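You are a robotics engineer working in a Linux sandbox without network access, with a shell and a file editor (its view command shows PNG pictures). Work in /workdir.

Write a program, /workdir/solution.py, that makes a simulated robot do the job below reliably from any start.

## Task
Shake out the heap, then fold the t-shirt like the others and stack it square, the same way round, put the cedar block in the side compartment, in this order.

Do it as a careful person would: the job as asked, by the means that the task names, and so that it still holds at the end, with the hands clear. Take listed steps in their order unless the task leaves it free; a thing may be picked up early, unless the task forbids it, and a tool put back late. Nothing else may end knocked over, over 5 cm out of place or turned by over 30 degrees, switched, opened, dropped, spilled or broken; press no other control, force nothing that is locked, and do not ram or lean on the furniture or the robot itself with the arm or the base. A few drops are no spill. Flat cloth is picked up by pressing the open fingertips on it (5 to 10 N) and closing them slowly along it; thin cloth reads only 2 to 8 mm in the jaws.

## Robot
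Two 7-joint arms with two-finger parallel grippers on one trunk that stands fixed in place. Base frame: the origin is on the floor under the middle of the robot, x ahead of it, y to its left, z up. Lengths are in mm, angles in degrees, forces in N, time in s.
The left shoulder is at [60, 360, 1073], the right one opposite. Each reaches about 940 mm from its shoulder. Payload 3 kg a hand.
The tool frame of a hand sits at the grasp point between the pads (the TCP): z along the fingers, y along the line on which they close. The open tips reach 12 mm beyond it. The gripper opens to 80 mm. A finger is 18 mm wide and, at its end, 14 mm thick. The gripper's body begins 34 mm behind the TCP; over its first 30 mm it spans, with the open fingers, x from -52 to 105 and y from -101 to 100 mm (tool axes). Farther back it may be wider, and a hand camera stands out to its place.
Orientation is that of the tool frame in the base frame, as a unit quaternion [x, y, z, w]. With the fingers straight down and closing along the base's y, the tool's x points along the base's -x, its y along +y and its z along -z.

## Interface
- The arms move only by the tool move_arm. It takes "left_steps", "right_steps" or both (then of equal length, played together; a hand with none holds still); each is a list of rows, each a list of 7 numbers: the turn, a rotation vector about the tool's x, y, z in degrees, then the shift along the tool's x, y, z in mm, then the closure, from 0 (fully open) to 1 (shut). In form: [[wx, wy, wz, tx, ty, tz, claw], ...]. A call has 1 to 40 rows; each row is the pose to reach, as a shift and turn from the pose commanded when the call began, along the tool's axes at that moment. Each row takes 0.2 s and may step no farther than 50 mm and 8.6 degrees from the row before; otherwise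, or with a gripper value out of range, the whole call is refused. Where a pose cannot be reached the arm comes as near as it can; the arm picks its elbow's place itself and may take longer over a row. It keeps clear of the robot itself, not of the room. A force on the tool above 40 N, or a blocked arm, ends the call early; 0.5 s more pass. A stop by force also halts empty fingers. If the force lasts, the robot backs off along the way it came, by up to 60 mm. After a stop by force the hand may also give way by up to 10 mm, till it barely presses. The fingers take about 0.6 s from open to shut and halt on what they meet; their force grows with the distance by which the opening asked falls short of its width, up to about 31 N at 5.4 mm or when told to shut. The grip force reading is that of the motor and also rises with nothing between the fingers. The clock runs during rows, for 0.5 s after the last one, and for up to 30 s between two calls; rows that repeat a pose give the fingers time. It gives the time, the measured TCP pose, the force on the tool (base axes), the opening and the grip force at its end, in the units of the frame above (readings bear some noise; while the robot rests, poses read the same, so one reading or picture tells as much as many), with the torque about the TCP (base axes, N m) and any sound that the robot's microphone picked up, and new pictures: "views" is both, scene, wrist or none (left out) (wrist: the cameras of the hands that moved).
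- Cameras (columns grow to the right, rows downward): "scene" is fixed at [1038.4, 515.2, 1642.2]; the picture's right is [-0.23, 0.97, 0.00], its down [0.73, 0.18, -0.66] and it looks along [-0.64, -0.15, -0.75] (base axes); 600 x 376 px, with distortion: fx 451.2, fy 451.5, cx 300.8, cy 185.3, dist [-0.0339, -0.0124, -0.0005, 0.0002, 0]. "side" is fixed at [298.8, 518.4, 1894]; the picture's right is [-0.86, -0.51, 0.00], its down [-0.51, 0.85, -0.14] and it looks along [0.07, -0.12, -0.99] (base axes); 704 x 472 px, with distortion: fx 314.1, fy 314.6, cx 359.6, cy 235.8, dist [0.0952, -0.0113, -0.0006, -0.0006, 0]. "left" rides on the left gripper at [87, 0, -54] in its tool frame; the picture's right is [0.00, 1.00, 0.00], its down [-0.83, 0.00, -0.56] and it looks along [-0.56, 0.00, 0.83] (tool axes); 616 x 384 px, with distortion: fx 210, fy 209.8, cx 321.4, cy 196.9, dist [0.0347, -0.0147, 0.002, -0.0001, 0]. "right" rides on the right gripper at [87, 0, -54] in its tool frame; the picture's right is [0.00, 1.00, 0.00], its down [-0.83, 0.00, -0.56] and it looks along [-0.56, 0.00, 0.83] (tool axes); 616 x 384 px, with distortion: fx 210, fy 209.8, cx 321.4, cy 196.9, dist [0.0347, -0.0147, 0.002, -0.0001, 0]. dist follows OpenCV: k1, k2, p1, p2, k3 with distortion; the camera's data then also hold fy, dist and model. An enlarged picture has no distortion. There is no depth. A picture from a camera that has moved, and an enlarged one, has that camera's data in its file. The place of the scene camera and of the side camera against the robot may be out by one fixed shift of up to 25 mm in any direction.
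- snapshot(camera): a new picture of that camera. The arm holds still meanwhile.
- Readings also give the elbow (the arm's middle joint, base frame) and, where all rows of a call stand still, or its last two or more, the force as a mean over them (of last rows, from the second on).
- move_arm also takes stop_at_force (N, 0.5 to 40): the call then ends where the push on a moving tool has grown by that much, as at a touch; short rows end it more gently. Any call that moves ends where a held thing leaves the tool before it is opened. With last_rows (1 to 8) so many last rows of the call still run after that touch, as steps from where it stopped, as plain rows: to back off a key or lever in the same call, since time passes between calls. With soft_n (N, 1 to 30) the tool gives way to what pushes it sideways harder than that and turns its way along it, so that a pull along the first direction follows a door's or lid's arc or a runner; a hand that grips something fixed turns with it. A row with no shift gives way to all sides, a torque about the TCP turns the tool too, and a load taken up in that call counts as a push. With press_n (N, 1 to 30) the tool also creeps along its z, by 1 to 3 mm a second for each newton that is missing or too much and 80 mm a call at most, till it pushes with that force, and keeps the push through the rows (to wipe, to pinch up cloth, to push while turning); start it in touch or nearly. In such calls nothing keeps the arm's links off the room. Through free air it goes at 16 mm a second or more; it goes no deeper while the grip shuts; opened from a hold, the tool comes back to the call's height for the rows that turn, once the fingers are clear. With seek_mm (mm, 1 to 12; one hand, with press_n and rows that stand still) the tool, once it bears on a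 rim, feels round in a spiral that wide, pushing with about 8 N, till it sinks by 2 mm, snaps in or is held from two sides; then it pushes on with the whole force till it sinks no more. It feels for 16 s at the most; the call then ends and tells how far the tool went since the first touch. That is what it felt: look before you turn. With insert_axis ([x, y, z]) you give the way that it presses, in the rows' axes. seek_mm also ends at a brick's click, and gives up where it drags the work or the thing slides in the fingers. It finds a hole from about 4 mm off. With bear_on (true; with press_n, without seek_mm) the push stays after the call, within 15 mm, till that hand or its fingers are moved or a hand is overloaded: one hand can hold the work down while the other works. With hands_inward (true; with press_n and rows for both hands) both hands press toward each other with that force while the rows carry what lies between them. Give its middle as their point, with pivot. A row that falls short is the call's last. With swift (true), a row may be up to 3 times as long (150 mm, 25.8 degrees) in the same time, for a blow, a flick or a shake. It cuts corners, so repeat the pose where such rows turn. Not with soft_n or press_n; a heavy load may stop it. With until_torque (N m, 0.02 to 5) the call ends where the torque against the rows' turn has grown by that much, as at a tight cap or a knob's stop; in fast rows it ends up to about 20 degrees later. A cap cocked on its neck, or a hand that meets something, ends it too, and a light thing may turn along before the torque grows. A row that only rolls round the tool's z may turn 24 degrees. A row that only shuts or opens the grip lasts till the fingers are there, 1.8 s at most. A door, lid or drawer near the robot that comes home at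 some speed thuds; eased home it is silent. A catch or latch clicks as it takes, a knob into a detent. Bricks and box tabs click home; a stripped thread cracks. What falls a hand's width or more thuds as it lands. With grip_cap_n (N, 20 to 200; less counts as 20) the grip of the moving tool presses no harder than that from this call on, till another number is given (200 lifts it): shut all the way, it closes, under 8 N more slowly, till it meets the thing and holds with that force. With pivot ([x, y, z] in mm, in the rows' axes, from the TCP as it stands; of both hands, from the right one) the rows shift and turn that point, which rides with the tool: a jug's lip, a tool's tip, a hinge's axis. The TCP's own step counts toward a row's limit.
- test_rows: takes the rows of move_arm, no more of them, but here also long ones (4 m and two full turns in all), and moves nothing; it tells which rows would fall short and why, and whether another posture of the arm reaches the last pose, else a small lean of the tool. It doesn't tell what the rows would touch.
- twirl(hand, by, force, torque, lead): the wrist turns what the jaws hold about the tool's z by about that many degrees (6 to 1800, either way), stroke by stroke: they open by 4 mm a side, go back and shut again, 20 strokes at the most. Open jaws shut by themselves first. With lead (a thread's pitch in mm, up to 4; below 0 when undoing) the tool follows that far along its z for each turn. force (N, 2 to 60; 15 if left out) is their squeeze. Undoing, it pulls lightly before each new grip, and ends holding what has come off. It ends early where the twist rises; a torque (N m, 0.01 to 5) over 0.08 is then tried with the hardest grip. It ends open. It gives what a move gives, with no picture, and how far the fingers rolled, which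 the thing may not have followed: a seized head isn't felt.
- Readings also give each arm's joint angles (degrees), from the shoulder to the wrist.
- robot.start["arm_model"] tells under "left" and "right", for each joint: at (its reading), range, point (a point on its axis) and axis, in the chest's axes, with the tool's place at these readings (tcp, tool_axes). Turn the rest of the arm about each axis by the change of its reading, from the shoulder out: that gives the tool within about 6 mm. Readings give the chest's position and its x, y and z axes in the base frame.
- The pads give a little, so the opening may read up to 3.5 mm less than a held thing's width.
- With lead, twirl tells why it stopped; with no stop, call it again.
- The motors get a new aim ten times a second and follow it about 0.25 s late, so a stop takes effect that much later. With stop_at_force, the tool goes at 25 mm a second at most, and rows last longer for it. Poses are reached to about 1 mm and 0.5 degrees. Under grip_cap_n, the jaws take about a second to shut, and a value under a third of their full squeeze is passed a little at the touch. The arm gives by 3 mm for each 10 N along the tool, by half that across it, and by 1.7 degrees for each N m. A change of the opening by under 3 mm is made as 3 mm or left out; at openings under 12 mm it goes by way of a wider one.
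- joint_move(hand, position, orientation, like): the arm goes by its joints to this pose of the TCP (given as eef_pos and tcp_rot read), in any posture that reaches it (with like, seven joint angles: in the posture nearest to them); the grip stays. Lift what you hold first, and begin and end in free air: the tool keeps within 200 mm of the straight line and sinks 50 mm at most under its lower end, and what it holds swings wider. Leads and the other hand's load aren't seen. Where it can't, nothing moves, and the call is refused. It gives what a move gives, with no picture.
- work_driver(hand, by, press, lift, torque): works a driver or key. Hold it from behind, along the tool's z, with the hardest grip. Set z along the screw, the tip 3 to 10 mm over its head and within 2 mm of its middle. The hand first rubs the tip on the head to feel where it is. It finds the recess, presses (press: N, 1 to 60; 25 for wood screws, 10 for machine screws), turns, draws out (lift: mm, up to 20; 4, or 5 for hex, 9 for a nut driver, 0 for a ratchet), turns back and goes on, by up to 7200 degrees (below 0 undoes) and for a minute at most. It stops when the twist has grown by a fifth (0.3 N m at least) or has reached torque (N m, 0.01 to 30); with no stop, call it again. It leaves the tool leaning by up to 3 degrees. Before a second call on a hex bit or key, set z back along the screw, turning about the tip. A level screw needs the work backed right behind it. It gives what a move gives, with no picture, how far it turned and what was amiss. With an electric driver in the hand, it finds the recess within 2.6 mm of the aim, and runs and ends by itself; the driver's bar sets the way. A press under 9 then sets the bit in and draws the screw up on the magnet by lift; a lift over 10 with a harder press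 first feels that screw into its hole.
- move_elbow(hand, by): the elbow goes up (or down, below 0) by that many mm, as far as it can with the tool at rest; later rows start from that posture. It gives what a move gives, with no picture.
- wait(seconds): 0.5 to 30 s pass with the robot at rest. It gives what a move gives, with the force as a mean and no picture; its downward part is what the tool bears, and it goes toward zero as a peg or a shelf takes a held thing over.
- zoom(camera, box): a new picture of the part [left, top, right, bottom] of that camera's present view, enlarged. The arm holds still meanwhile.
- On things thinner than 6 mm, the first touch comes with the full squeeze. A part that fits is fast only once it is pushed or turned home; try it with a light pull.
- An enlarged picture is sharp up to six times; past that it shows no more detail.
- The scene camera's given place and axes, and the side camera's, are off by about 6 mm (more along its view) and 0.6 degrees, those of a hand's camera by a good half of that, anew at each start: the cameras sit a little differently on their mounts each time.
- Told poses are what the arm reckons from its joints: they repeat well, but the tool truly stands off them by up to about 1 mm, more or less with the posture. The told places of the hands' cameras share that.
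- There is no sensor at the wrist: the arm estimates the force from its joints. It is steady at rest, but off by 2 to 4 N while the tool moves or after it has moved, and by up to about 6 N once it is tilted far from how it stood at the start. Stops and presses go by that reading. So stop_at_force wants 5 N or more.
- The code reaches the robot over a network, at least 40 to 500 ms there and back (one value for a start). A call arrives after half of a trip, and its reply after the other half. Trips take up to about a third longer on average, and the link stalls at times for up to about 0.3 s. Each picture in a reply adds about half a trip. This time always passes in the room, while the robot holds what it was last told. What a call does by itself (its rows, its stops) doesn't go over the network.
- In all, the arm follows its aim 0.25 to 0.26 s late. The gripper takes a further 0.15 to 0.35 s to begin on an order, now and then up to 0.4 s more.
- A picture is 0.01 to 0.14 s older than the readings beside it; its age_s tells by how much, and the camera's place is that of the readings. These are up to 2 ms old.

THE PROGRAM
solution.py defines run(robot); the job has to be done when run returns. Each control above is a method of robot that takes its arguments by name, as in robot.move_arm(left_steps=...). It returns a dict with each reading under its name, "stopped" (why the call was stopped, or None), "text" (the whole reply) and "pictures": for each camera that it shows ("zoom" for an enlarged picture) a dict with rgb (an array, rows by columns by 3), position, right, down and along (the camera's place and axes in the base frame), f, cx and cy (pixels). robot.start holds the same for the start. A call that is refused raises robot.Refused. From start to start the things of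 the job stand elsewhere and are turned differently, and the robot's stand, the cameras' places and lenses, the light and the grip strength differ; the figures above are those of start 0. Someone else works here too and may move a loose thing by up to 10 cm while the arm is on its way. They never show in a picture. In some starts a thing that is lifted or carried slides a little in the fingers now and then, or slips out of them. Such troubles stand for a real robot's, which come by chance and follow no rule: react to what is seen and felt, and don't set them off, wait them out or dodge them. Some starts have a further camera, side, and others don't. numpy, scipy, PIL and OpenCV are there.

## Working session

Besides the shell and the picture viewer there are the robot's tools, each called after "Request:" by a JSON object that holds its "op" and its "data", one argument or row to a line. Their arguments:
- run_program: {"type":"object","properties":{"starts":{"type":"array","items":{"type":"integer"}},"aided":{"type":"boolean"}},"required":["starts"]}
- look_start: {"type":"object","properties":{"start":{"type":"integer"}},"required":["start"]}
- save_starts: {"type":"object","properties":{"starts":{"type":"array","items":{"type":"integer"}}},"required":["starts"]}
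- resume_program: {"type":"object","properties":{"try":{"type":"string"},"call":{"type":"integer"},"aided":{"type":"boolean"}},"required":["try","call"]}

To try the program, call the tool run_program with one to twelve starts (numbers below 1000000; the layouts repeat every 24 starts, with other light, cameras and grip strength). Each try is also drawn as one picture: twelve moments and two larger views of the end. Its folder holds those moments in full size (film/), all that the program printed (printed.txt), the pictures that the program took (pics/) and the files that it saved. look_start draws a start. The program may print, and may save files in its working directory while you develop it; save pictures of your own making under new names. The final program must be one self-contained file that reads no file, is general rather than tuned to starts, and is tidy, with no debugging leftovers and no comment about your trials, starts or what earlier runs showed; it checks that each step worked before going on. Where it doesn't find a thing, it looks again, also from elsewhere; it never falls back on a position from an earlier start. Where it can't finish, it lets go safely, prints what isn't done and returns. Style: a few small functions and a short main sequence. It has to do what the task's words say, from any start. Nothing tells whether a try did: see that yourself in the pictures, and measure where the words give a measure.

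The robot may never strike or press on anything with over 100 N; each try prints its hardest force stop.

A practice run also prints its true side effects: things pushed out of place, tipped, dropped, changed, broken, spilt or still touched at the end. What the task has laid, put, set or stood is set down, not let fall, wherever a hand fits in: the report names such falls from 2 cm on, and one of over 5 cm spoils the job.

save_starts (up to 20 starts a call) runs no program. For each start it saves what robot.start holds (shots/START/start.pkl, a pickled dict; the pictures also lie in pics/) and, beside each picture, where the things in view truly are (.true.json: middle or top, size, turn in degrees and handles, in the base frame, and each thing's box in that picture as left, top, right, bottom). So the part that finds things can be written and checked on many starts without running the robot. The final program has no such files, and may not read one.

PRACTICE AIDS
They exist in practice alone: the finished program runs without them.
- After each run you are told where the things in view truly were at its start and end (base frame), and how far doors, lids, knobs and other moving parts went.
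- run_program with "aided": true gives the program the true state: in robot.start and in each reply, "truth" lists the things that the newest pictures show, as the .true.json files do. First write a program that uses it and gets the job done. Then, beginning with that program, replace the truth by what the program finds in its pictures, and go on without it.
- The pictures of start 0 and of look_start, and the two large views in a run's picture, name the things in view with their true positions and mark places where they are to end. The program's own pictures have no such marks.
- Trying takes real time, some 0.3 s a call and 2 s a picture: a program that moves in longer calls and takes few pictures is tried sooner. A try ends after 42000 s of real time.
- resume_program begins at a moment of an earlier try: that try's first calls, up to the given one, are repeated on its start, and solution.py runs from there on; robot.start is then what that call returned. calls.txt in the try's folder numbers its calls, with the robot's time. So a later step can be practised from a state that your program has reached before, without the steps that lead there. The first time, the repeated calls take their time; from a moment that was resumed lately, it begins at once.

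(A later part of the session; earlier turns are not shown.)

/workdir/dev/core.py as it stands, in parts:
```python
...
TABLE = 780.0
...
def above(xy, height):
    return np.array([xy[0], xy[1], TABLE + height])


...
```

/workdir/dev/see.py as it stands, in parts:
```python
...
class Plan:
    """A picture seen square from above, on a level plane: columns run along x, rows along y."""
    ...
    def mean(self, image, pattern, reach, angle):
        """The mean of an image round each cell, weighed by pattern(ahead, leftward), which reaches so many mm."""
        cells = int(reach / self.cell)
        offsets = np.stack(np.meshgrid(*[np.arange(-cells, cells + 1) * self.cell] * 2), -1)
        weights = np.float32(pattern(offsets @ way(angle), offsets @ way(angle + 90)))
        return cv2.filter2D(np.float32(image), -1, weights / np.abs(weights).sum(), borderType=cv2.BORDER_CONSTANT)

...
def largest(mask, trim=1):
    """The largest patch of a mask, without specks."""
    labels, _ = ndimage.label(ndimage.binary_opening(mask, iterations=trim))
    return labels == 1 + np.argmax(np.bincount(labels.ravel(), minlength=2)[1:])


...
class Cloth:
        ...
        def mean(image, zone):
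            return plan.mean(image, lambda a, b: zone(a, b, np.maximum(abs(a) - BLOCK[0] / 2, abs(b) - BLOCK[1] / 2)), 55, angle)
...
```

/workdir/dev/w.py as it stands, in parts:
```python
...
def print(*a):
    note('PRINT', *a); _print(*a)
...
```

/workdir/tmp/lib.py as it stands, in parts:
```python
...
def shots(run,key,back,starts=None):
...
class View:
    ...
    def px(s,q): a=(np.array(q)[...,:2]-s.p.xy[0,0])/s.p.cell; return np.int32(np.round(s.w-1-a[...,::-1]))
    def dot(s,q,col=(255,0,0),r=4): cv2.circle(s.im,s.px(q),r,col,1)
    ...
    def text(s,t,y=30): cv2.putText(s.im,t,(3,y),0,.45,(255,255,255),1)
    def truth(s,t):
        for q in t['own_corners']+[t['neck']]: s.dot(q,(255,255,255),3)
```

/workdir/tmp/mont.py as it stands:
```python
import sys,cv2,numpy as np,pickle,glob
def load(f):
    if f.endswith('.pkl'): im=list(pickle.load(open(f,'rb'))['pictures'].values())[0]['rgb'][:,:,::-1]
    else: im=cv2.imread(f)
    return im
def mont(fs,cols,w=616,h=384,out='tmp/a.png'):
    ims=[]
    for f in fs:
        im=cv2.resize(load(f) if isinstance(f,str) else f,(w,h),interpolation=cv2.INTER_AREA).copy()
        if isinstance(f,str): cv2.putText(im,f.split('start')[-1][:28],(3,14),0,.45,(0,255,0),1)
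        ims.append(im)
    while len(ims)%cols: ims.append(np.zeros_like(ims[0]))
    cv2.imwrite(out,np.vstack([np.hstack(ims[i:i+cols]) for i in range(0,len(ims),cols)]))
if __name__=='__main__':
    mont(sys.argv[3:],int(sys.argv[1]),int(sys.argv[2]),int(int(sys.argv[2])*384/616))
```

```bash
cd /workdir && for n in 144 147 149 153 146 167; do echo "== $n"; grep -v '^  #' runs/018_start$n/log.txt | grep -v '^blocks\|^block \|^elbow' | cut -c1-210 | awk '/^AGAIN/{print substr($0,1,90); next}{print}' | head -60; done
```

```text
== 144
tray 0.102 [ 83.8 879.6 321. ]
bench [ 83.8 879.6 321. ] [ 55.  892.9 413.1] [780.1 127.8] [512.5 282.   40. ]
site [ 665.8  132.8   31.3  413.7  502.7 -104.3] [  1 -18  52  64 284 236  32 137 127   2   4   4   3 204 238 -10  -2  -8 -13  34]
site [621.8 197.  -51.4] [205   0  20   3  14  12 121 155]
tip right [690.4 130.3] 32 [0.]
site [721.7 159.3 -64.5] [ 59  68  84  67  56  73 843 186]
tip left [743.9  68.2] 32 [0.]
site [371.  601.2  -6.4] [195  49 111  60 167  67 206]
taut 299 400
AGAIN an arm could not get where it was to go ['  File "solution.py", line 299, in let_go'
PRINT Beginning the shirt again: an arm could not get where it was to go.
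site [454.1 298.2 122.5] [ 19 -11 -24   2 -16 108 471  41]
tip right [448.6 380.7] 32 [7.]
site [721.7 159.3 -64.5] [ 59  68  84  67  56  73 843 186]
tip left [711.1 161.8] 32 [0.]
site [371.  601.2  -6.4] [195  49 111  60 167  67 206]
taut 379 467
tip left [411.2 614.7] 32 [0.]
site [644.4 559.2 175.2] [110 -12  50   0  29 140 279 -10  -2]
taut 312 418
flat 0.72 [425.1 550.5  66. ]
AGAIN the shirt does not lie flat ['  File "solution.py", line 1138, in stack_shirt', '   
PRINT Beginning the shirt again: the shirt does not lie flat.
tip right [371.5 382.8] 32 [0.]
site [721.7 159.3 -64.5] [ 59  68  84  67  56  73 843 186]
tip left [699.2 155.8] 32 [0.]
site [371.  601.2  -6.4] [195  49 111  60 167  67 206]
taut 379 485
tip left [453.5 630. ] 32 [0.]
site [644.4 559.2 175.2] [110 -12  50   0  29 140 279 -10  -2]
taut 319 354
flat 0.56 [400.1 610.5  90. ]
AGAIN the shirt does not lie flat ['  File "solution.py", line 1138, in stack_shirt', '   
PRINT Beginning the shirt again: the shirt does not lie flat.
tip left [311.6 437.3] 32 [0.]
site [454.1 298.2 122.5] [ 19 -11 -24   2 -16 108 471  41]
tip right [411.5 384.5] 32 [0.2]
tip right [417.1 392.3] 55 [0.2]
AGAIN the edge of the shirt could not be picked up ['  File "solution.py", line 1000, in t
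PRINT The t-shirt is not folded and stacked neatly: the edge of the shirt could not be picked up.
== 147
tray 0.127 [103.9 898.4 320. ]
bench [103.9 898.4 320. ] [ 76.1 912.1 412.1] [769.5 106.4] [484.5 341.5  40. ]
site [624.1 140.8  41.7 385.9 535.3 -97.9] [ -4 -21  36 120 204 226  50 181 124 -25 121 198 223 218 248  12 -13 -19 -41  33]
site [600.8 210.4 -48.3] [181  22  24  20  21  31 142 152]
tip right [640.6 139.4] 32 [0.]
site [695.5 183.3 -63. ] [ 64  78 116  76  61  88 795 186]
tip left [718.6 175.7] 32 [0.]
site [354.6 619.4  -5.4] [195  38  99  45 170  65 205]
taut 359 494
tip left [439.5 620.2] 32 [0.]
site [618.4 584.1 175. ] [121 -32  23  -8  29 146 274 -26  -2]
taut 297 360
flat 0.9 [409.1 621.3  81. ]
band [ 9 14 34 18  5 -2 -3  0  3 10 60 52 45 22 12  0]
neck [434.6 834.5  84.2] [523.1 407.8] 206 [-211.9   59.1] [21.9]
taut 358 398
strip [596.1 125.9  41.4] neck [226.   -1.3] -5 [[0, 0, -54, -84, -82, -82, -83], [0, 0, 69, 83, 79, 75, 79]]
AGAIN the sides are not folded evenly ['Traceback (most recent call last):', '    fold = i
PRINT Beginning the shirt again: the sides are not folded evenly.
tip left [791.1 214.6] 32 [0.]
site [840.8 -88.2 137.8] [  0  63 -12  -1 -19 -16  91  53]
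AGAIN the shirt is not where it was ['    ~~~~~~~~~^^^^^^^^^^^^^^^^^^^^^^^^', '    cloth =
PRINT Beginning the shirt again: the shirt is not where it was.
AGAIN the fingers caught no cloth ['  File "solution.py", line 932, in grab_heap', '    ~~
PRINT Beginning the shirt again: the fingers caught no cloth.
AGAIN the fingers caught no cloth ['  File "solution.py", line 932, in grab_heap', '    ~~
PRINT Beginning the shirt again: the fingers caught no cloth.
AGAIN the fingers caught no cloth ['  File "solution.py", line 932, in grab_heap', '    ~~
PRINT Beginning the shirt again: the fingers caught no cloth.
AGAIN the fingers caught no cloth ['  File "solution.py", line 932, in grab_heap', '    ~~
PRINT Beginning the shirt again: the fingers caught no cloth.
AGAIN the fingers caught no cloth ['  File "solution.py", line 932, in grab_heap', '    ~~
PRINT Beginning the shirt again: the fingers caught no cloth.
AGAIN the fingers caught no cloth ['  File "solution.py", line 932, in grab_heap', '    ~~
PRINT Beginning the shirt again: the fingers caught no cloth.
AGAIN the fingers caught no cloth ['  File "solution.py", line 932, in grab_heap', '    ~~
PRINT The t-shirt is not folded and stacked neatly: the fingers caught no cloth.
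== 149
tray 0.059 [781.2 625.4 281.5]
tray 0.06 [782.4 627.1 281.5]
tray 0.058 [781.4 626.5 281. ]
PRINT Nothing is done: the tray is not where it was.
== 153
tray 0.097 [737.6 651.3 279. ]
bench [737.6 651.3 279. ] [723.9 678.8 370.8] [ 685.3 -370.9] [642.  -50.5 170. ]
site [ 683.8   90.8   15.4  620.7  393.4 -122.1] [  2   9 184  21 262 220  83  16 167  10 141 255 214  19   2  63 172 163 -10  43]
site [ 691.8 -278.9  -96.3] [257 216 175  65  76  73 697 170]
tip right [ 687.7 -370.5] 32 [0.]
site [630.8 286.2 -52.8] [ 38  42 198  33  35 332 134 185]
tip left [680.1 357.5] 32 [0.]
site [619.7 226.1 -12.7] [ 90 134 325  86 113 189  83]
taut 404 508
tip left [693.9 221.3] 32 [0.]
site [915.2 171.6 171. ] [ 30  22 252  32  42 205  76 131  19]
taut 307 376
flat 0.86 [692.6 222.1  84. ]
band [-6  2 14 46 82 34  5 -2 -4 -8 -2  3 29 39 22 16]
neck [691.1 443.6  87. ] [808.1  13.1] 222 [-217.5   84.2] [34.1]
taut 370 421
strip [698.   93.   16.5] neck [226.    2.6] 9 [[-59, -60, -73, -85, -86, -84, -80], [54, 96, 87, 85, 83, 83, 88]]
tray 0.102 [737.6 651.3 279. ]
site [ 621.7  389.2 -122.4] [  6 135 256 214  12   5  62 172 163  -7  43]
tray 0.104 [737.6 651.3 279. ]
tray 0.104 [ 620.8  391.6 -122.5]
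stack [-126.1 -112.9] [134.8  92.5] [260.9 205.4] misfit 32 bulge 11 [[-95, -94, -105, -111, -93], [89, 87, 88, 87, 81]]
AGAIN the collar does not show ['  File "solution.py", line 1109, in inspect_stack', '    
PRINT Beginning the shirt again: the collar does not show.
tray 0.065 [ 620.8  389.6 -122.5]
tray 0.083 [735.5 655.2 279.5]
tip left [822.1 624.8] 32 [3.5]
site [632.9   9.   69.4] [228 106  20  11  34 220 150  34]
tip right [622.8 125. ] 32 [0.]
site [630.8 286.2 -52.8] [ 38  42 198  33  35 332 134 185]
tip left [694.1 248.6] 32 [0.]
site [619.7 226.1 -12.7] [ 90 134 325  86 113 189  83]
taut 316 428
AGAIN an arm could not get where it was to go ['  File "solution.py", line 299, in let_go'
PRINT Beginning the shirt again: an arm could not get where it was to go.
site [632.9   9.   69.4] [228 106  20  11  34 220 150  34]
tip right [606.2  97.3] 32 [0.]
site [630.8 286.2 -52.8] [ 38  42 198  33  35 332 134 185]
tip left [705.1 309. ] 32 [0.]
site [619.7 226.1 -12.7] [ 90 134 325  86 113 189  83]
taut 357 474
tip left [740.8 227.4] 32 [0.]
site [915.  172.4 171.1] [ 30  22 252  32  42 206  76 131  19]
taut 291 380
flat 0.72 [692.3 212.6  45. ]
AGAIN the shirt does not lie flat ['  File "solution.py", line 1138, in stack_shirt', '   
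PRINT The t-shirt is not folded and stacked neatly: the shirt does not lie flat.
== 146
tray 0.127 [815.9 623.  262.5]
bench [815.9 623.  262.5] [808.6 651.5 355.2] [ 743.  -439.3] [670.  -92.5  20. ]
site [ 682.9   31.8   15.   672.3  346.7 -127.2] [  7 -11  87  -1 235 189 124  46 156  11 132 241 174  27  13  97 220 175  -5  45]
site [ 740.8 -327.7  -95.8] [218 150 130  65  74  76 707 170]
tip right [ 713.1 -408.8] 32 [0.]
site [678.6 250.  -66.7] [ 31  91 153  34  33 265 132 190]
tip left [636.9 283.7] 32 [0.]
site [657.  170.1  -6.4] [ 77  85 351  87 115 144  70]
taut 416 510
tip left [713.8 175.8] 32 [0.]
site [940.2 126.2 174.7] [ 16   4 264  14  29 196  39 138   5]
taut 315 388
flat 0.89 [736.1 164.2  87. ]
band [-4  0 -2 31 50 50 23 21 10 -4 -4 -4 -7 -7 -7 -4]
neck [717.6 375.9  89.8] [864.6 -38.8] 222 [-209.1   82.7] [42.6]
taut 364 400
strip [669.8  40.5  13.4] neck [226.    1.9] 0 [[0, -77, -75, -78, -85, -85, -83], [0, -14, 85, 78, 75, 76, 79]]
tray 0.123 [815.9 623.  263. ]
site [ 669.5  354.1 -126.9] [  5 127 240 174  13   5  98 216 178  -8  44]
tray 0.123 [815.9 623.  263. ]
tray 0.137 [ 670.   360.2 -126.3]
stack [-104.  -102.2] [120.7  94.9] [224.7 197.1] misfit 10 bulge 12 [[-82, -91, -86, -95, -97], [73, 73, 83, 89, 87]]
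collar 4
tray 0.123 [ 670.   360.2 -126.3]
tray 0.117 [815.2 628.6 263. ]
PRINT Beginning the block again: stopped in row 7 (left hand): the held thing left the tool; the commanded pose is now the measured one.
== 167
tray 0.094 [800.7 600.3 260.5]
bench [800.7 600.3 260.5] [794.6 631.1 352. ] [ 739.7 -429. ] [656.  -99.5   0. ]
site [ 679.    25.4   12.5  672.9  338.4 -126.7] [  6 -12  84  -2 231 180 140  20 163   8 130 251 197  23  15 104 224 174  -1  45]
site [ 743.4 -325.8  -95.7] [216 148 127  67  77  75 683 170]
tip right [ 709.9 -417.4] 32 [0.]
site [682.4 242.5 -70.4] [ 34 111 150  32  36 247 115 205]
tip left [792.3 316.6] 32 [0.]
site [656.7 150.2  -6.3] [ 78  91 354  81 115 139  70]
taut 423 510
tip left [705.7 156.4] 32 [0.]
site [ 939.4  117.8 -185.1] [ 17   7 264  20  29 197  38 143   5]
taut 318 389
flat 0.88 [735.2 160.2  87. ]
band [ 8 -9 -8 -9  2  3 31 61 48 21 21  2  0  0 -4 -3]
neck [709.2 375.2  91. ] [845.7 -46.3] 222 [-201.6  101.1] [23.7]
taut 355 414
strip [683.7  25.5  15.4] neck [226.8  10.7] 15 [[0, -78, -79, -97, -102, -101, -97], [0, 28, 100, 96, 92, 90, 90]]
tray 0.095 [802.7 600.3 260.5]
site [ 672.   341.3 -126.2] [ 12 124 237 196  23  12 106 223 175  -2  45]
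tray 0.097 [802.7 600.3 260.5]
tray 0.097 [ 674.3  348.9 -126. ]
stack [-128.8 -141. ] [113.4  98.3] [242.2 239.2] misfit 50 bulge 32 [[-87, -104, -120, -137, -59], [95, 96, 95, 90, 78]]
AGAIN the collar does not show ['  File "solution.py", line 1109, in inspect_stack', '    
PRINT Beginning the shirt again: the collar does not show.
tray 0.066 [ 674.3  348.9 -126. ]
tray 0.073 [796.9 608.1 261.4]
tip left [839.8 564.8] 32 [0.]
site [685.7 -45.1  87.2] [155 202  37  16  36  79  93  30]
tip right [692.7  60.9] 32 [0.]
site [682.4 242.5 -70.4] [ 34 111 150  32  36 247 115 205]
tip left [751.3 295.3] 32 [0.]
site [656.7 150.2  -6.3] [ 78  91 354  81 115 139  70]
taut 405 509
tip left [700.8 161.5] 32 [0.]
site [ 939.4  117.8 -185.1] [ 17   7 264  20  29 197  38 143   5]
taut 326 380
flat 0.81 [735.2 170.2  87. ]
band [ 1 -3  2  7 10  0  6 37 57 50 66 63 35 51 64 48]
neck [683.7 384.2  93.4] [853.2 -32.8] 223 [-223.1   92.4] [31.2]
taut 367 400
strip [661.7  34.9  13.6] neck [226.   -0.5] 3 [[0, -66, -83, -86, -88, -90, -91], [0, -59, 86, 85, 82, 83, 85]]
tray 0.097 [798.9 608.1 260.9]
site [ 670.7  351.9 -125.7] [  6 118 230 195  16   8 107 221 176  -9  44]
tray 0.096 [798.9 608.1 260.9]
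tray 0.097 [ 673.7  357.9 -125. ]
stack [-119.8 -103.2] [108.6  99. ] [228.4 202.2] misfit 13 bulge 10 [[-79, -81, -95, -101, -83], [80, 85, 94, 97, 81]]
collar -5
tray 0.088 [ 673.7  357.9 -125. ]
tray 0.086 [798.4 607.7 260.7]
```

```bash
cd /workdir && for n in 152 157 155 159 148 145; do echo "== $n"; grep -v '^  #' runs/018_start$n/log.txt | grep -v '^blocks\|^block \|^elbow\|^PRINT\|^tray' | cut -c1-170 | awk '/^AGAIN/{print substr($0,1,70); next}{print}' | head -48; done
```

```text
== 152
bench [628.1 867.8 269. ] [617.3 897.4 360.9] [ 562.9 -140.1] [467. 191. 170.]
site [ 525.6 -190.2   67.8  497.7  431.5 -111.2] [ -1  27  91 160 246 -16 294 364 -14  20 129 204 193 374  77 125  70  36  18  45]
site [540.9 -30.7 -94.9] [203  76 131  61  76  77 640 170]
tip right [ 533.8 -129.1] 32 [0.]
site [535.3 -68.1 -94.8] [178  70 139  63  77 121 678 197]
tip left [ 511.6 -114.9] 32 [0.]
site [523.5 497.7 -28.7] [105 121 122  78 135 157 138]
taut 330 438
AGAIN an arm could not get where it was to go ['  File "solution.py", 
site [449.  238.3  88.1] [ 28 160 -18  -9  -5  31 416  30]
AGAIN stopped in row 21 (left hand): the force on the tool passed its 
site [ 548.3   26.1 -107.5] [212  56 140  10  55  -8  -8 167]
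tip right [532.4 -26.6] 32 [0.]
site [535.3 -68.1 -94.8] [178  70 139  63  77 121 678 197]
tip left [ 484.4 -105.9] 32 [0.]
site [523.5 497.7 -28.7] [105 121 122  78 135 157 138]
taut 342 488
tip left [653.9 438.6] 32 [0.]
site [ 791.2  391.2 -197.1] [ 98  34 116  23  50 214 136  28  28]
taut 274 351
flat 0.53 [574.8 483.5  72. ]
AGAIN the shirt does not lie flat ['  File "solution.py", line 1138, i
tip right [427.7 356.2] 32 [0.1]
site [535.3 -68.1 -94.8] [178  70 139  63  77 121 678 197]
tip left [551.1 -99.2] 32 [0.]
site [523.5 497.7 -28.7] [105 121 122  78 135 157 138]
taut 348 454
AGAIN an arm could not get where it was to go ['  File "solution.py", 
site [449.  238.3  88.1] [ 28 160 -18  -9  -5  31 416  30]
AGAIN the shirt is not where it was ['    ~~~~~~~~~^^^^^^^^^^^^^^^^^^^
AGAIN stopped in row 2 (right hand): the force on the tool passed its 
AGAIN stopped in row 2 (right hand): the force on the tool passed its 
AGAIN stopped in row 2 (right hand): the force on the tool passed its 
AGAIN stopped in row 2 (right hand): the force on the tool passed its 
AGAIN stopped in row 2 (right hand): the force on the tool passed its 
AGAIN stopped in row 2 (right hand): the force on the tool passed its 
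AGAIN stopped in row 2 (right hand): the force on the tool passed its 
== 157
bench [629.3 923.9 253.5] [627.5 955.1 345.3] [541.  -69.3] [460.  201.5 170. ]
site [ 524.4 -199.2   67.7  495.8  438.5 -113.9] [  0  29  97 156 236 -18 289 367 -16  22 137 207 177 377  95 164  61  44  19  40]
site [542.8 -12.6 -96.8] [215  69 136  60  77  77 643 170]
tip right [ 554.6 -107.9] 32 [0.]
site [536.2 -37.1 -95.4] [195  66 160  59  81 151 668 221]
tip left [573.9 -51.3] 32 [0.]
site [490.8 497.  -22.3] [138 115 143  87 122 126 113]
taut 367 500
tip left [576.1 468.4] 32 [0.]
site [ 783.4  398.6 -195.9] [107  33 118  26  52 204 130  30  30]
taut 293 411
flat 0.78 [540.8 466.9  87. ]
band [18 15 38 66 43 39 23 13  4  1 -3 -2  0  1  1  1]
neck [535.1 684.4  90.3] [639.3 261.4] 220 [-211.6  111.1] [22.8]
taut 358 417
strip [ 524.7 -204.7   71.4] neck [226.6   9.3] -9 [[-95, -111, -109, -100, -85, -66, -68], [93, 108, 104, 101, 100, 98, 96]]
AGAIN the sides are not folded evenly ['Traceback (most recent call la
tip right [620.6 -20.2] 32 [0.]
site [ 587.8 -402.5  107.7] [149 184 115   3   5  12 582  33]
tip right [ 484.7 -310.9] 32 [0.]
site [536.2 -37.1 -95.4] [195  66 160  59  81 151 668 221]
tip left [543.7 -25.8] 32 [0.]
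site [490.8 497.  -22.3] [138 115 143  87 122 126 113]
taut 386 474
tip left [632.3 468.9] 32 [0.]
site [ 783.4  398.6 -195.9] [107  33 118  26  52 204 130  30  30]
taut 285 342
flat 0.72 [540.8 501.9  45. ]
AGAIN the shirt does not lie flat ['  File "solution.py", line 1138, i
tip right [429.9 346.7] 32 [0.]
site [536.2 -37.1 -95.4] [195  66 160  59  81 151 668 221]
tip left [558.2  -7.1] 32 [0.]
site [490.8 497.  -22.3] [138 115 143  87 122 126 113]
taut 401 481
tip left [596.3 461.1] 32 [0.]
site [ 783.4  398.6 -195.9] [107  33 118  26  52 204 130  30  30]
taut 279 365
flat 0.71 [580.8 486.9   0. ]
AGAIN the shirt does not lie flat ['  File "solution.py", line 1138, i
== 155
bench [684.4 327.9 276. ] [673.3 356.6 366.4] [ 638.9 -742.8] [ 568.5 -400.5   10. ]
site [ 668.  -123.3   64.9  589.   340.8 -119.9] [ 53  45 186  56 177 129 101 300  54  83  58  93  98  86  63  78 159 118  47  50]
site [662.3  20.5 -92.1] [188 216 103  86 108 121  88 170]
tip right [581.4 -81.5] 32 [0.]
site [ 668.7   25.3 -100.5] [180 175  98  81 110 171  82 270]
tip left [715.4  -1.8] 32 [0.]
site [ 576.3 -104.1   -9.1] [105  99 422  82 129  93  91]
taut 359 496
tip left [599.2 -95.7] 32 [0.]
site [ 892.9  -59.8 -174.3] [ 70  56 275  46  84 210  55 195  92]
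taut 326 383
flat 0.86 [673.8 -64.2  96. ]
band [43  2 -4 -5  0  8  8 77 56 32 24  9  0 -9 -8 -4]
neck [626.8 145.1  99.4] [ 844.3 -224.7] 222 [-211.7   66.5] [129.8]
taut 367 410
strip [ 661.3 -148.9   65.8] neck [226.    0.5] -7 [[-96, -95, -91, -92, -86, -82, -76], [94, 94, 93, 92, 90, 88, 91]]
site [ 591.2  320.2 -121.8] [ 73  78 121 131  79  70  73 163 120  64  51]
stack [-122.5 -103.9] [121.4  98.9] [243.9 202.8] misfit 15 bulge 8 [[-91, -93, -97, -99, -79], [95, 91, 91, 96, 94]]
collar -14
== 159
bench [696.5 479.6 258.5] [693.5 508.  350.9] [ 618.6 -561.8] [ 593. -201.  170.]
site [ 674.6   51.5   31.6  586.4  367.1 -122.4] [ 41  24 234  32 289 220  78 171 125  48  61  74  86  53  43 123 143 121  33  46]
site [ 643.5 -425.   -96.7] [207 196 207  63  74  74 696 170]
tip right [ 570.3 -502.6] 32 [0.]
site [620.7 191.4 -56.3] [114 108 185  61  72 354  87 183]
tip left [671.  227.6] 32 [0.]
site [582.3  57.3 -16.6] [107 111 353  73 116 168  95]
taut 381 504
tip left [673.9  39.7] 32 [0.]
site [879.9  52.5 170.1] [ 54  97 264  25  53 196  93 205  30]
taut 295 373
flat 0.89 [677.8 101.   81. ]
band [-6 -9 -1  7 20 18 35 39 25 21  8 -1 -7 -7 -4 -1]
neck [707.3 311.   82. ] [ 788.3 -112. ] 223 [-213.    79.2] [62.3]
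taut 371 411
strip [664.5  50.   33.1] neck [226.2   5.8] 0 [[-88, -85, -88, -84, -85, -83, -80], [91, 93, 90, 85, 82, 81, 83]]
site [ 585.8  365.1 -125.4] [ 45  53  61  70  50  41 114 136 127  30  42]
stack [-110.7  -94.9] [117.3 112.3] [228.  207.2] misfit 18 bulge 18 [[-75, -85, -86, -92, -86], [81, 94, 102, 104, 92]]
collar 10
AGAIN the folded shirt does not sit square on the pile ['Traceback (mo
tip left [781.8 438.5] 32 [0.]
site [ 597.9 -119.3   53.3] [180  24 104  14  50 351  30  44]
tip right [613.6  17. ] 32 [0.]
site [620.7 191.4 -56.3] [114 108 185  61  72 354  87 183]
tip left [657.4 152.8] 32 [0.]
site [582.3  57.3 -16.6] [107 111 353  73 116 168  95]
taut 330 433
AGAIN the hands hold the shirt by the wrong places ['    ~~~~~~~~^^^^^
site [ 597.9 -119.3   53.3] [180  24 104  14  50 351  30  44]
tip right [ 723.4 -143. ] 32 [0.]
site [620.7 191.4 -56.3] [114 108 185  61  72 354  87 183]
AGAIN stopped in row 4 (right hand): the held thing left the tool; the
site [ 608.6 -100.7   53.6] [184  54  86  33  61 316  45  44]
tip right [620.9 -52.5] 32 [0.]
site [620.7 191.4 -56.3] [114 108 185  61  72 354  87 183]
tip left [601.7 193.1] 32 [0.]
site [582.3  57.3 -16.6] [107 111 353  73 116 168  95]
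taut 384 510
tip left [638.8  74. ] 32 [0.]
site [879.9  52.5 170.1] [ 54  97 264  25  53 196  93 205  30]
taut 334 421
flat 0.81 [662.8  96.  162. ]
AGAIN the collar does not show ['                      ~~~~~~~~~~~~^^^
== 148
bench [780.1 570.3 284.5] [763.7 596.3 376.1] [ 666.8 -490.4] [ 610.5 -159.    10. ]
site [ 675.7   38.6   17.7  625.3  357.3 -123.6] [ 35   7 172  10 254 189 122  67 150  34 137 225 194  33  28  42 180 162  16  46]
site [ 690.7 -388.   -95.8] [251 170 173  68  76  74 726 170]
tip right [ 662.9 -491.2] 32 [0.]
site [654.5 228.8 -60.2] [ 63  84 166  64  62 326 114 187]
tip left [684.5 254.3] 32 [0.]
site [623.  126.1 -11. ] [ 94 155 351  89 124 161  90]
taut 382 498
tip left [685.1 125.6] 32 [0.]
site [910.2 114.9 175.2] [ 47  34 265  36  53 203  59 170  28]
taut 308 401
flat 0.83 [680.9 141.3  84. ]
band [-14  -3   3  48  48  34  26  13   8   2   3  -3  -3  -5   0  -1]
neck [661.9 357.8  87. ] [786.4 -62.2] 216 [-206.5   89.4] [22.4]
taut 364 409
strip [668.2  37.   17.3] neck [226.    1.9] -1 [[-73, -80, -87, -96, -100, -101, -101], [-49, 87, 94, 95, 95, 93, 94]]
site [ 627.4  358.9 -123.5] [ 35 139 223 194  28  34  42 182 164  13  46]
stack [-116.6 -111.7] [103.3 124.2] [220.  235.9] misfit 47 bulge 14 [[-85, -92, -101, -108, -87], [108, 105, 117, 121, 100]]
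collar 2
AGAIN the folded shirt does not sit square on the pile ['Traceback (mo
tip left [847.3 531.7] 32 [0.]
site [660.5 -80.8  64.9] [155  51  44  31  67 286  58  37]
tip right [704.  -30.7] 32 [0.]
site [655.  229.5 -60.4] [ 62  85 166  65  62 325 113 188]
tip left [650.6 228.8] 32 [0.]
site [621.8 124.6 -10.7] [ 96 155 352  89 123 162  89]
taut 374 493
tip left [769.1 109.1] 32 [0.]
site [910.2 114.  175. ] [ 46  35 265  36  52 204  60 170  28]
taut 278 347
flat 0.36 [621. 181.  90.]
AGAIN the shirt does not lie flat ['  File "solution.py", line 1138, i
tip right [563.9   0.7] 32 [0.2]
site [655.  229.5 -60.4] [ 62  85 166  65  62 325 113 188]
tip left [650.1 226.5] 32 [0.]
site [621.8 124.6 -10.7] [ 96 155 352  89 123 162  89]
taut 372 492
tip left [738.3 113.2] 32 [0.]
site [910.2 114.  175. ] [ 46  35 265  36  52 204  60 170  28]
taut 284 374
flat 0.45 [681. 146.  81.]
AGAIN the shirt does not lie flat ['  File "solution.py", line 1138, i
== 145
bench [625.3 564.3 282. ] [612.3 592.3 373.4] [ 554.7 -378. ] [481. -96.  10.]
site [ 672.5  110.6   31.5  511.3  395.5 -116.4] [ 32  66 438  52 302 244  40 146 126  59 108 157 195  61 118  71  78  50  47  44]
site [ 546.8 -325.4  -97.5] [108 142  99  63  79  73 705 169]
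tip right [ 509.  -403.8] 32 [0.]
site [ 672.6  215.7 -147.1] [ 59 149 187  64 181  64 160  89]
tip left [715.6 229. ] 32 [0.]
site [534.9 229.  -37.9] [117 137 230 104 135 166 154]
taut 414 510
tip left [578.  210.3] 32 [0.]
site [785.   87.5 166.6] [ 49 102 255  21  54 112 115 153  32]
taut 320 362
flat 0.89 [585.3 157.7  75. ]
band [-11  -9   1  17  30  51  47  23  18   6   0   1  -3  -1  -4  -6]
neck [589.3 364.5  85.6] [671.8 -62.3] 221 [-199.7   80.6] [55.8]
taut 327 396
strip [664.2 109.4  31.5] neck [226.1  -4.4] 6 [[-87, -83, -81, -83, -83, -81, -80], [82, 83, 83, 83, 85, 84, 87]]
site [ 505.6  396.4 -117.1] [ 62 108 155 196  63 101  69  71  46  48  43]
stack [-112.   -95.3] [120.7 101.3] [232.8 196.6] misfit 8 bulge 5 [[-91, -91, -91, -89, -91], [87, 89, 97, 99, 99]]
collar -6
```

```bash
cd /workdir && cat tmp/v2.py; cat tmp/zs.py; cat tmp/sc.py
```

```text
from lib import *
run=sys.argv[1]; W=380
rows=[]
for key,lv,half in (('flat',6,330),('strip',12,260),('stack',60,170)):
  ims=[]
  for name,pic,t,l in shots(run,key,1,[int(a) for a in sys.argv[2:]] or None):
    plan=Plan(pic,pic['position']+pic['along']*((pic['position'][2]-TABLE-lv)/-pic['along'][2]),700,4); c=plan.xy[largest(plan.yellow,3)].mean(0)
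    v=View(pic,above(c,lv),half,W,name); 
    if t: v.truth(t)
    ims.append(cv2.resize(v.im,(W,W))); print(name,l.strip()[:230])
  while len(ims)%5: ims.append(0*ims[0])
  rows+=[np.hstack(ims[i:i+5]) for i in range(0,len(ims),5)]
cv2.imwrite('tmp/a.png',np.vstack(rows))
# zooms preceding given note keywords, for a run
import sys,re,glob; sys.path.insert(0,'tmp')
from mont import mont
run,key,back,cols,w=sys.argv[1],sys.argv[2],int(sys.argv[3]),int(sys.argv[4]),int(sys.argv[5]); fs=[]
for d in sorted(glob.glob(f'runs/{run}_start*')):
    if len(sys.argv)>6 and d.split('start')[1] not in sys.argv[6:]: continue
    z=[]
    for l in open(d+'/log.txt'):
        m=re.match(r'  #(\d+) (zoom|snapshot)',l)
        if m: z.append(int(m[1]))
        if l.startswith(key): fs+=glob.glob(f'{d}/{z[-back]:03d}_*.pkl')
mont(fs,cols,w,int(w*384/616)); print(len(fs))
# crops of scene pictures round a 3-D point
from lib import *
import json
def load(f):
    j=json.load(open(f[:-4]+'.json')); j={k:(np.array(v) if isinstance(v,list) else v) for k,v in j.items()}; j['rgb']=cv2.imread(f)[...,::-1]; return j
def crop(f,c=None,half=70,w=360):
    p=load(f)
    if c is None:
        r,g,b=np.moveaxis(np.float32(p['rgb'])+6,-1,0); m=largest((np.log(g*g/r/b)>.28)&(r>=g)&(r>40),1); q=np.argwhere(m); u=(q.min(0)+q.max(0))[::-1]/2 if len(q) else (300,188)
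    else: u=project(p,c)
    M=np.float32([[w/2/half,0,w/2-u[0]*w/2/half],[0,w/2/half,w/2-u[1]*w/2/half]])
    im=cv2.warpAffine(np.ascontiguousarray(p['rgb'][...,::-1]),M,(w,w),flags=cv2.INTER_CUBIC); cv2.putText(im,f.split('start')[1][:3]+'/'+os.path.basename(f)[:3],(3,14),0,.5,(0,255,0),1); return im
if __name__=='__main__':
    run=sys.argv[1]; ims=[]
    for n in sys.argv[2:]:
        L=open(f'runs/{run}_start{n}/log.txt').read().split('\n'); fs=sorted(glob.glob(f'runs/{run}_start{n}/pics/*_scene.png'))[1:]
        sc=[i for i,l in enumerate(L) if re.match(r'  #\d+ move_arm None',l)]
        st=[i for i,l in enumerate(L) if l.startswith('stack')][-1]; k=len([i for i in sc if i<st])
        ims+=[crop(f) for f in fs[k-4:k]]+[crop(f,half=55) for f in fs[k:k+1]]
    mont(ims,5,360,360)
```

```bash
cd /workdir && cat > tmp/v3.py <<'EOF'
from lib import *
run=sys.argv[1]; key=sys.argv[2]; W=int(sys.argv[3]); cols=int(sys.argv[4])
lv,half={'flat':(6,330),'strip':(12,260),'stack':(60,170),'tip':(8,260)}[key.split()[0]]
ims=[]
for name,pic,t,l in shots(run,key,1,[int(a) for a in sys.argv[5:]] or None):
    plan=Plan(pic,pic['position']+pic['along']*((pic['position'][2]-TABLE-lv)/-pic['along'][2]),700,4); c=plan.xy[largest(plan.yellow,3)].mean(0)
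    v=View(pic,above(c,lv),half,W,name)
    if t:
        for k,q in enumerate(t['own_corners']): cv2.putText(v.im,'HHSS'[k]+str(k),tuple(int(a) for a in v.px(q)),0,.4,(255,0,0),1)
        v.truth(t)
    if key.startswith('tip'):
        q=[float(a) for a in re.search(r'\[(.*?)\]',l)[1].split()]; v.dot(q,(0,0,255),6); v.text(l[:9])
    if key=='flat': v.text(l[:9])
    ims.append(cv2.resize(v.im,(W,W)))
while len(ims)%cols: ims.append(0*ims[0])
cv2.imwrite('tmp/a.png',np.vstack([np.hstack(ims[i:i+cols]) for i in range(0,len(ims),cols)])); print(len(ims))
EOF
python tmp/v3.py 018 flat 380 5
```

```text
20
```

View /workdir/tmp/a.png

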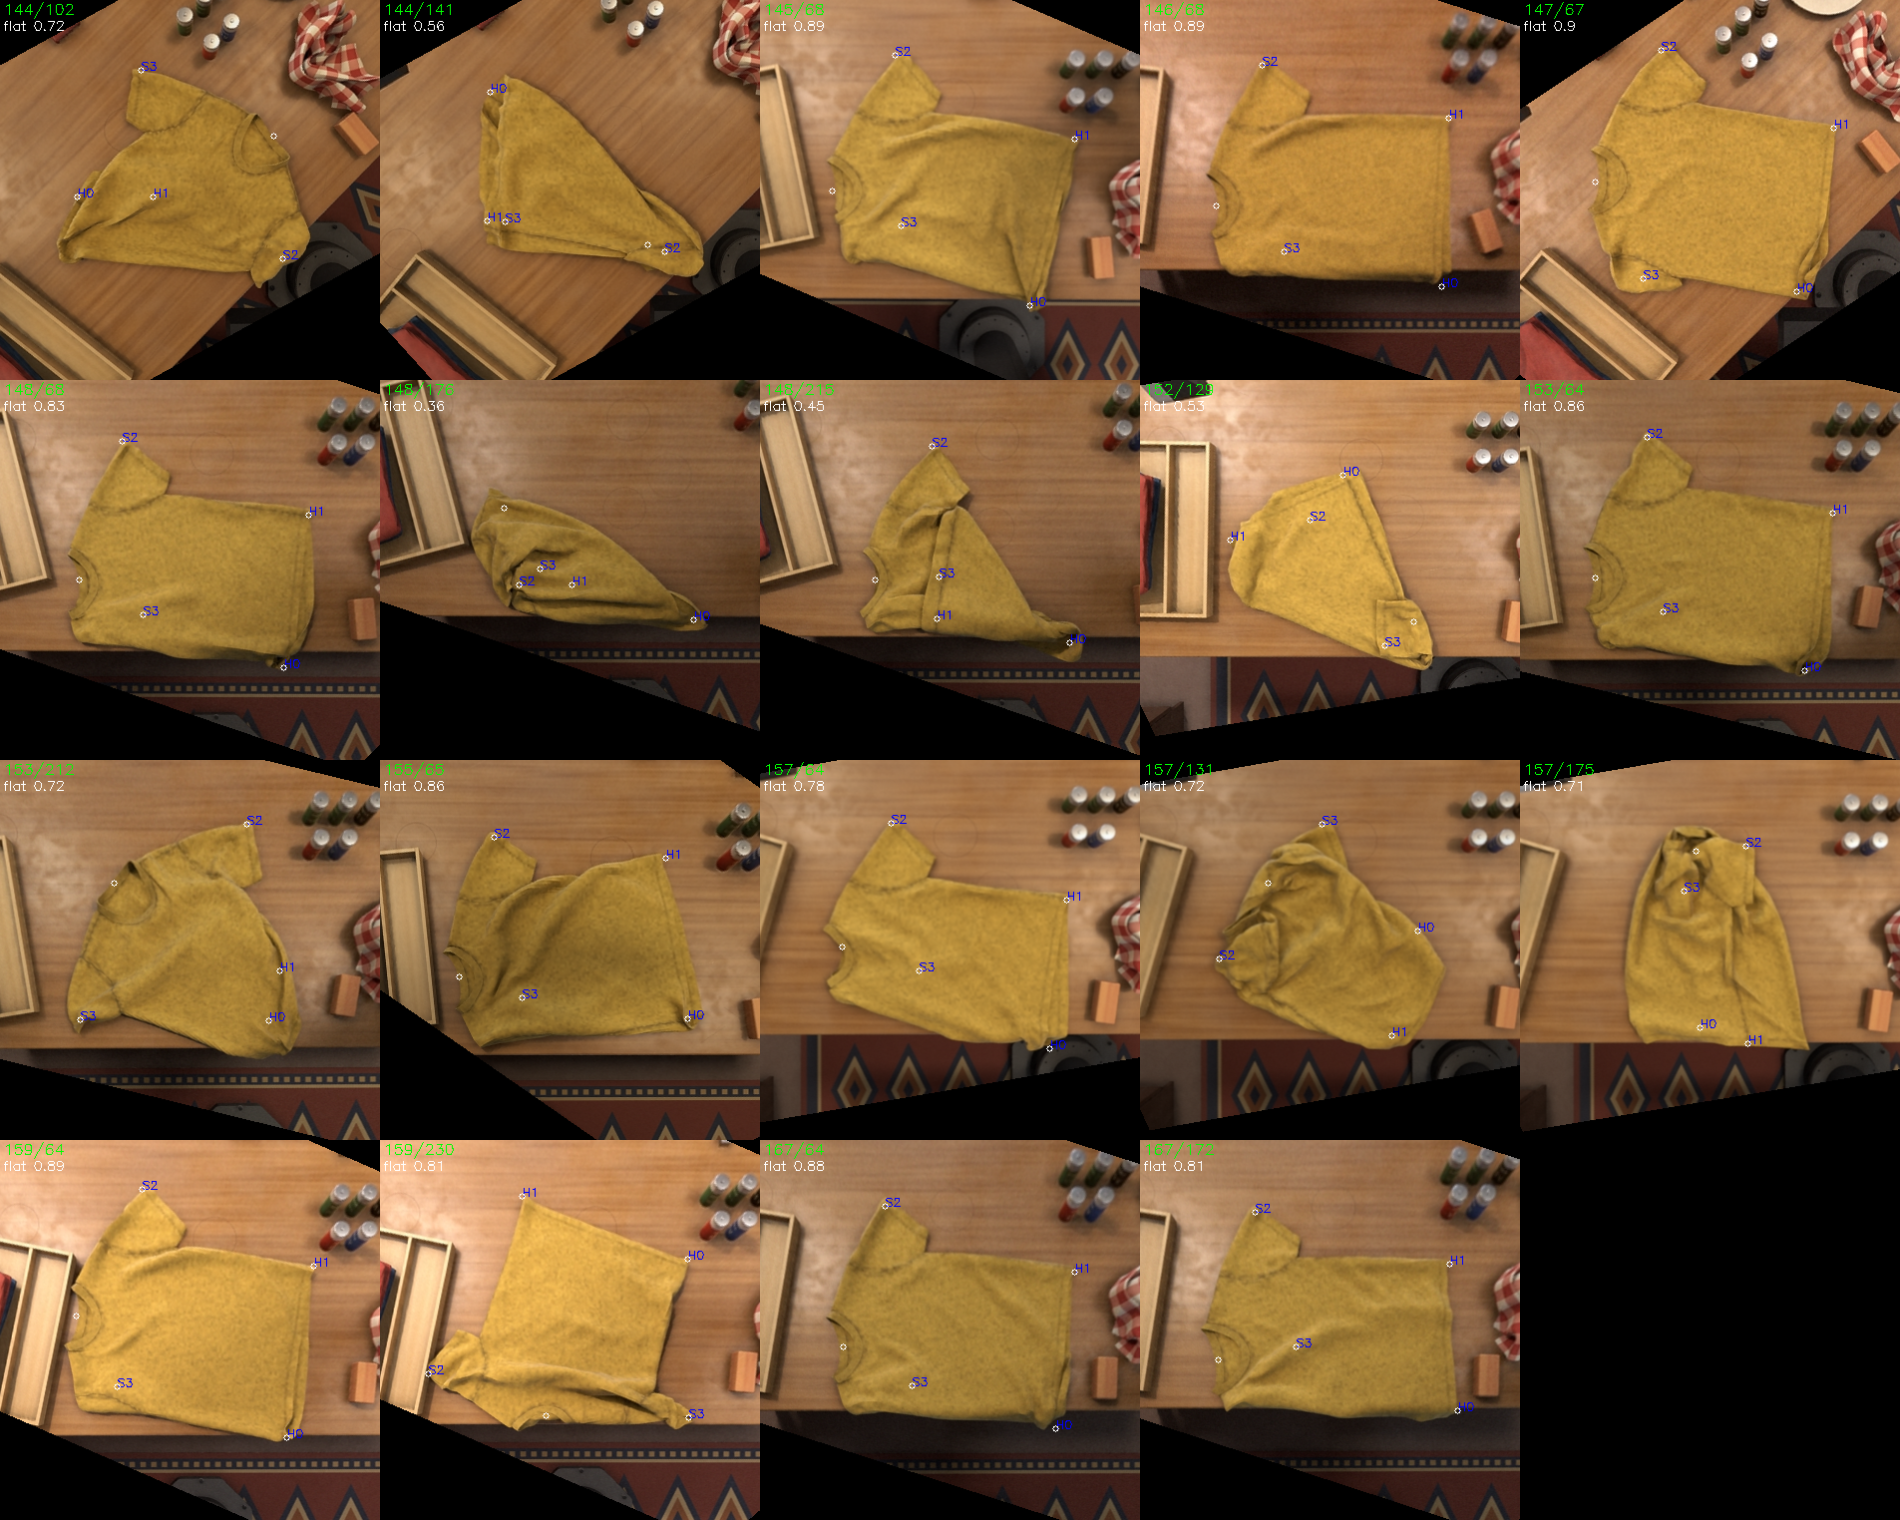

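```bash
cd /workdir && python tmp/v3.py 018 strip 380 5 && cp tmp/a.png tmp/a1.png && python tmp/v3.py 018 stack 380 5 && python -c "
import cv2,numpy as np
cv2.imwrite('tmp/a.png',np.vstack([cv2.imread('tmp/a1.png'),cv2.imread('tmp/a.png')]))"
```

```text
10
10
```

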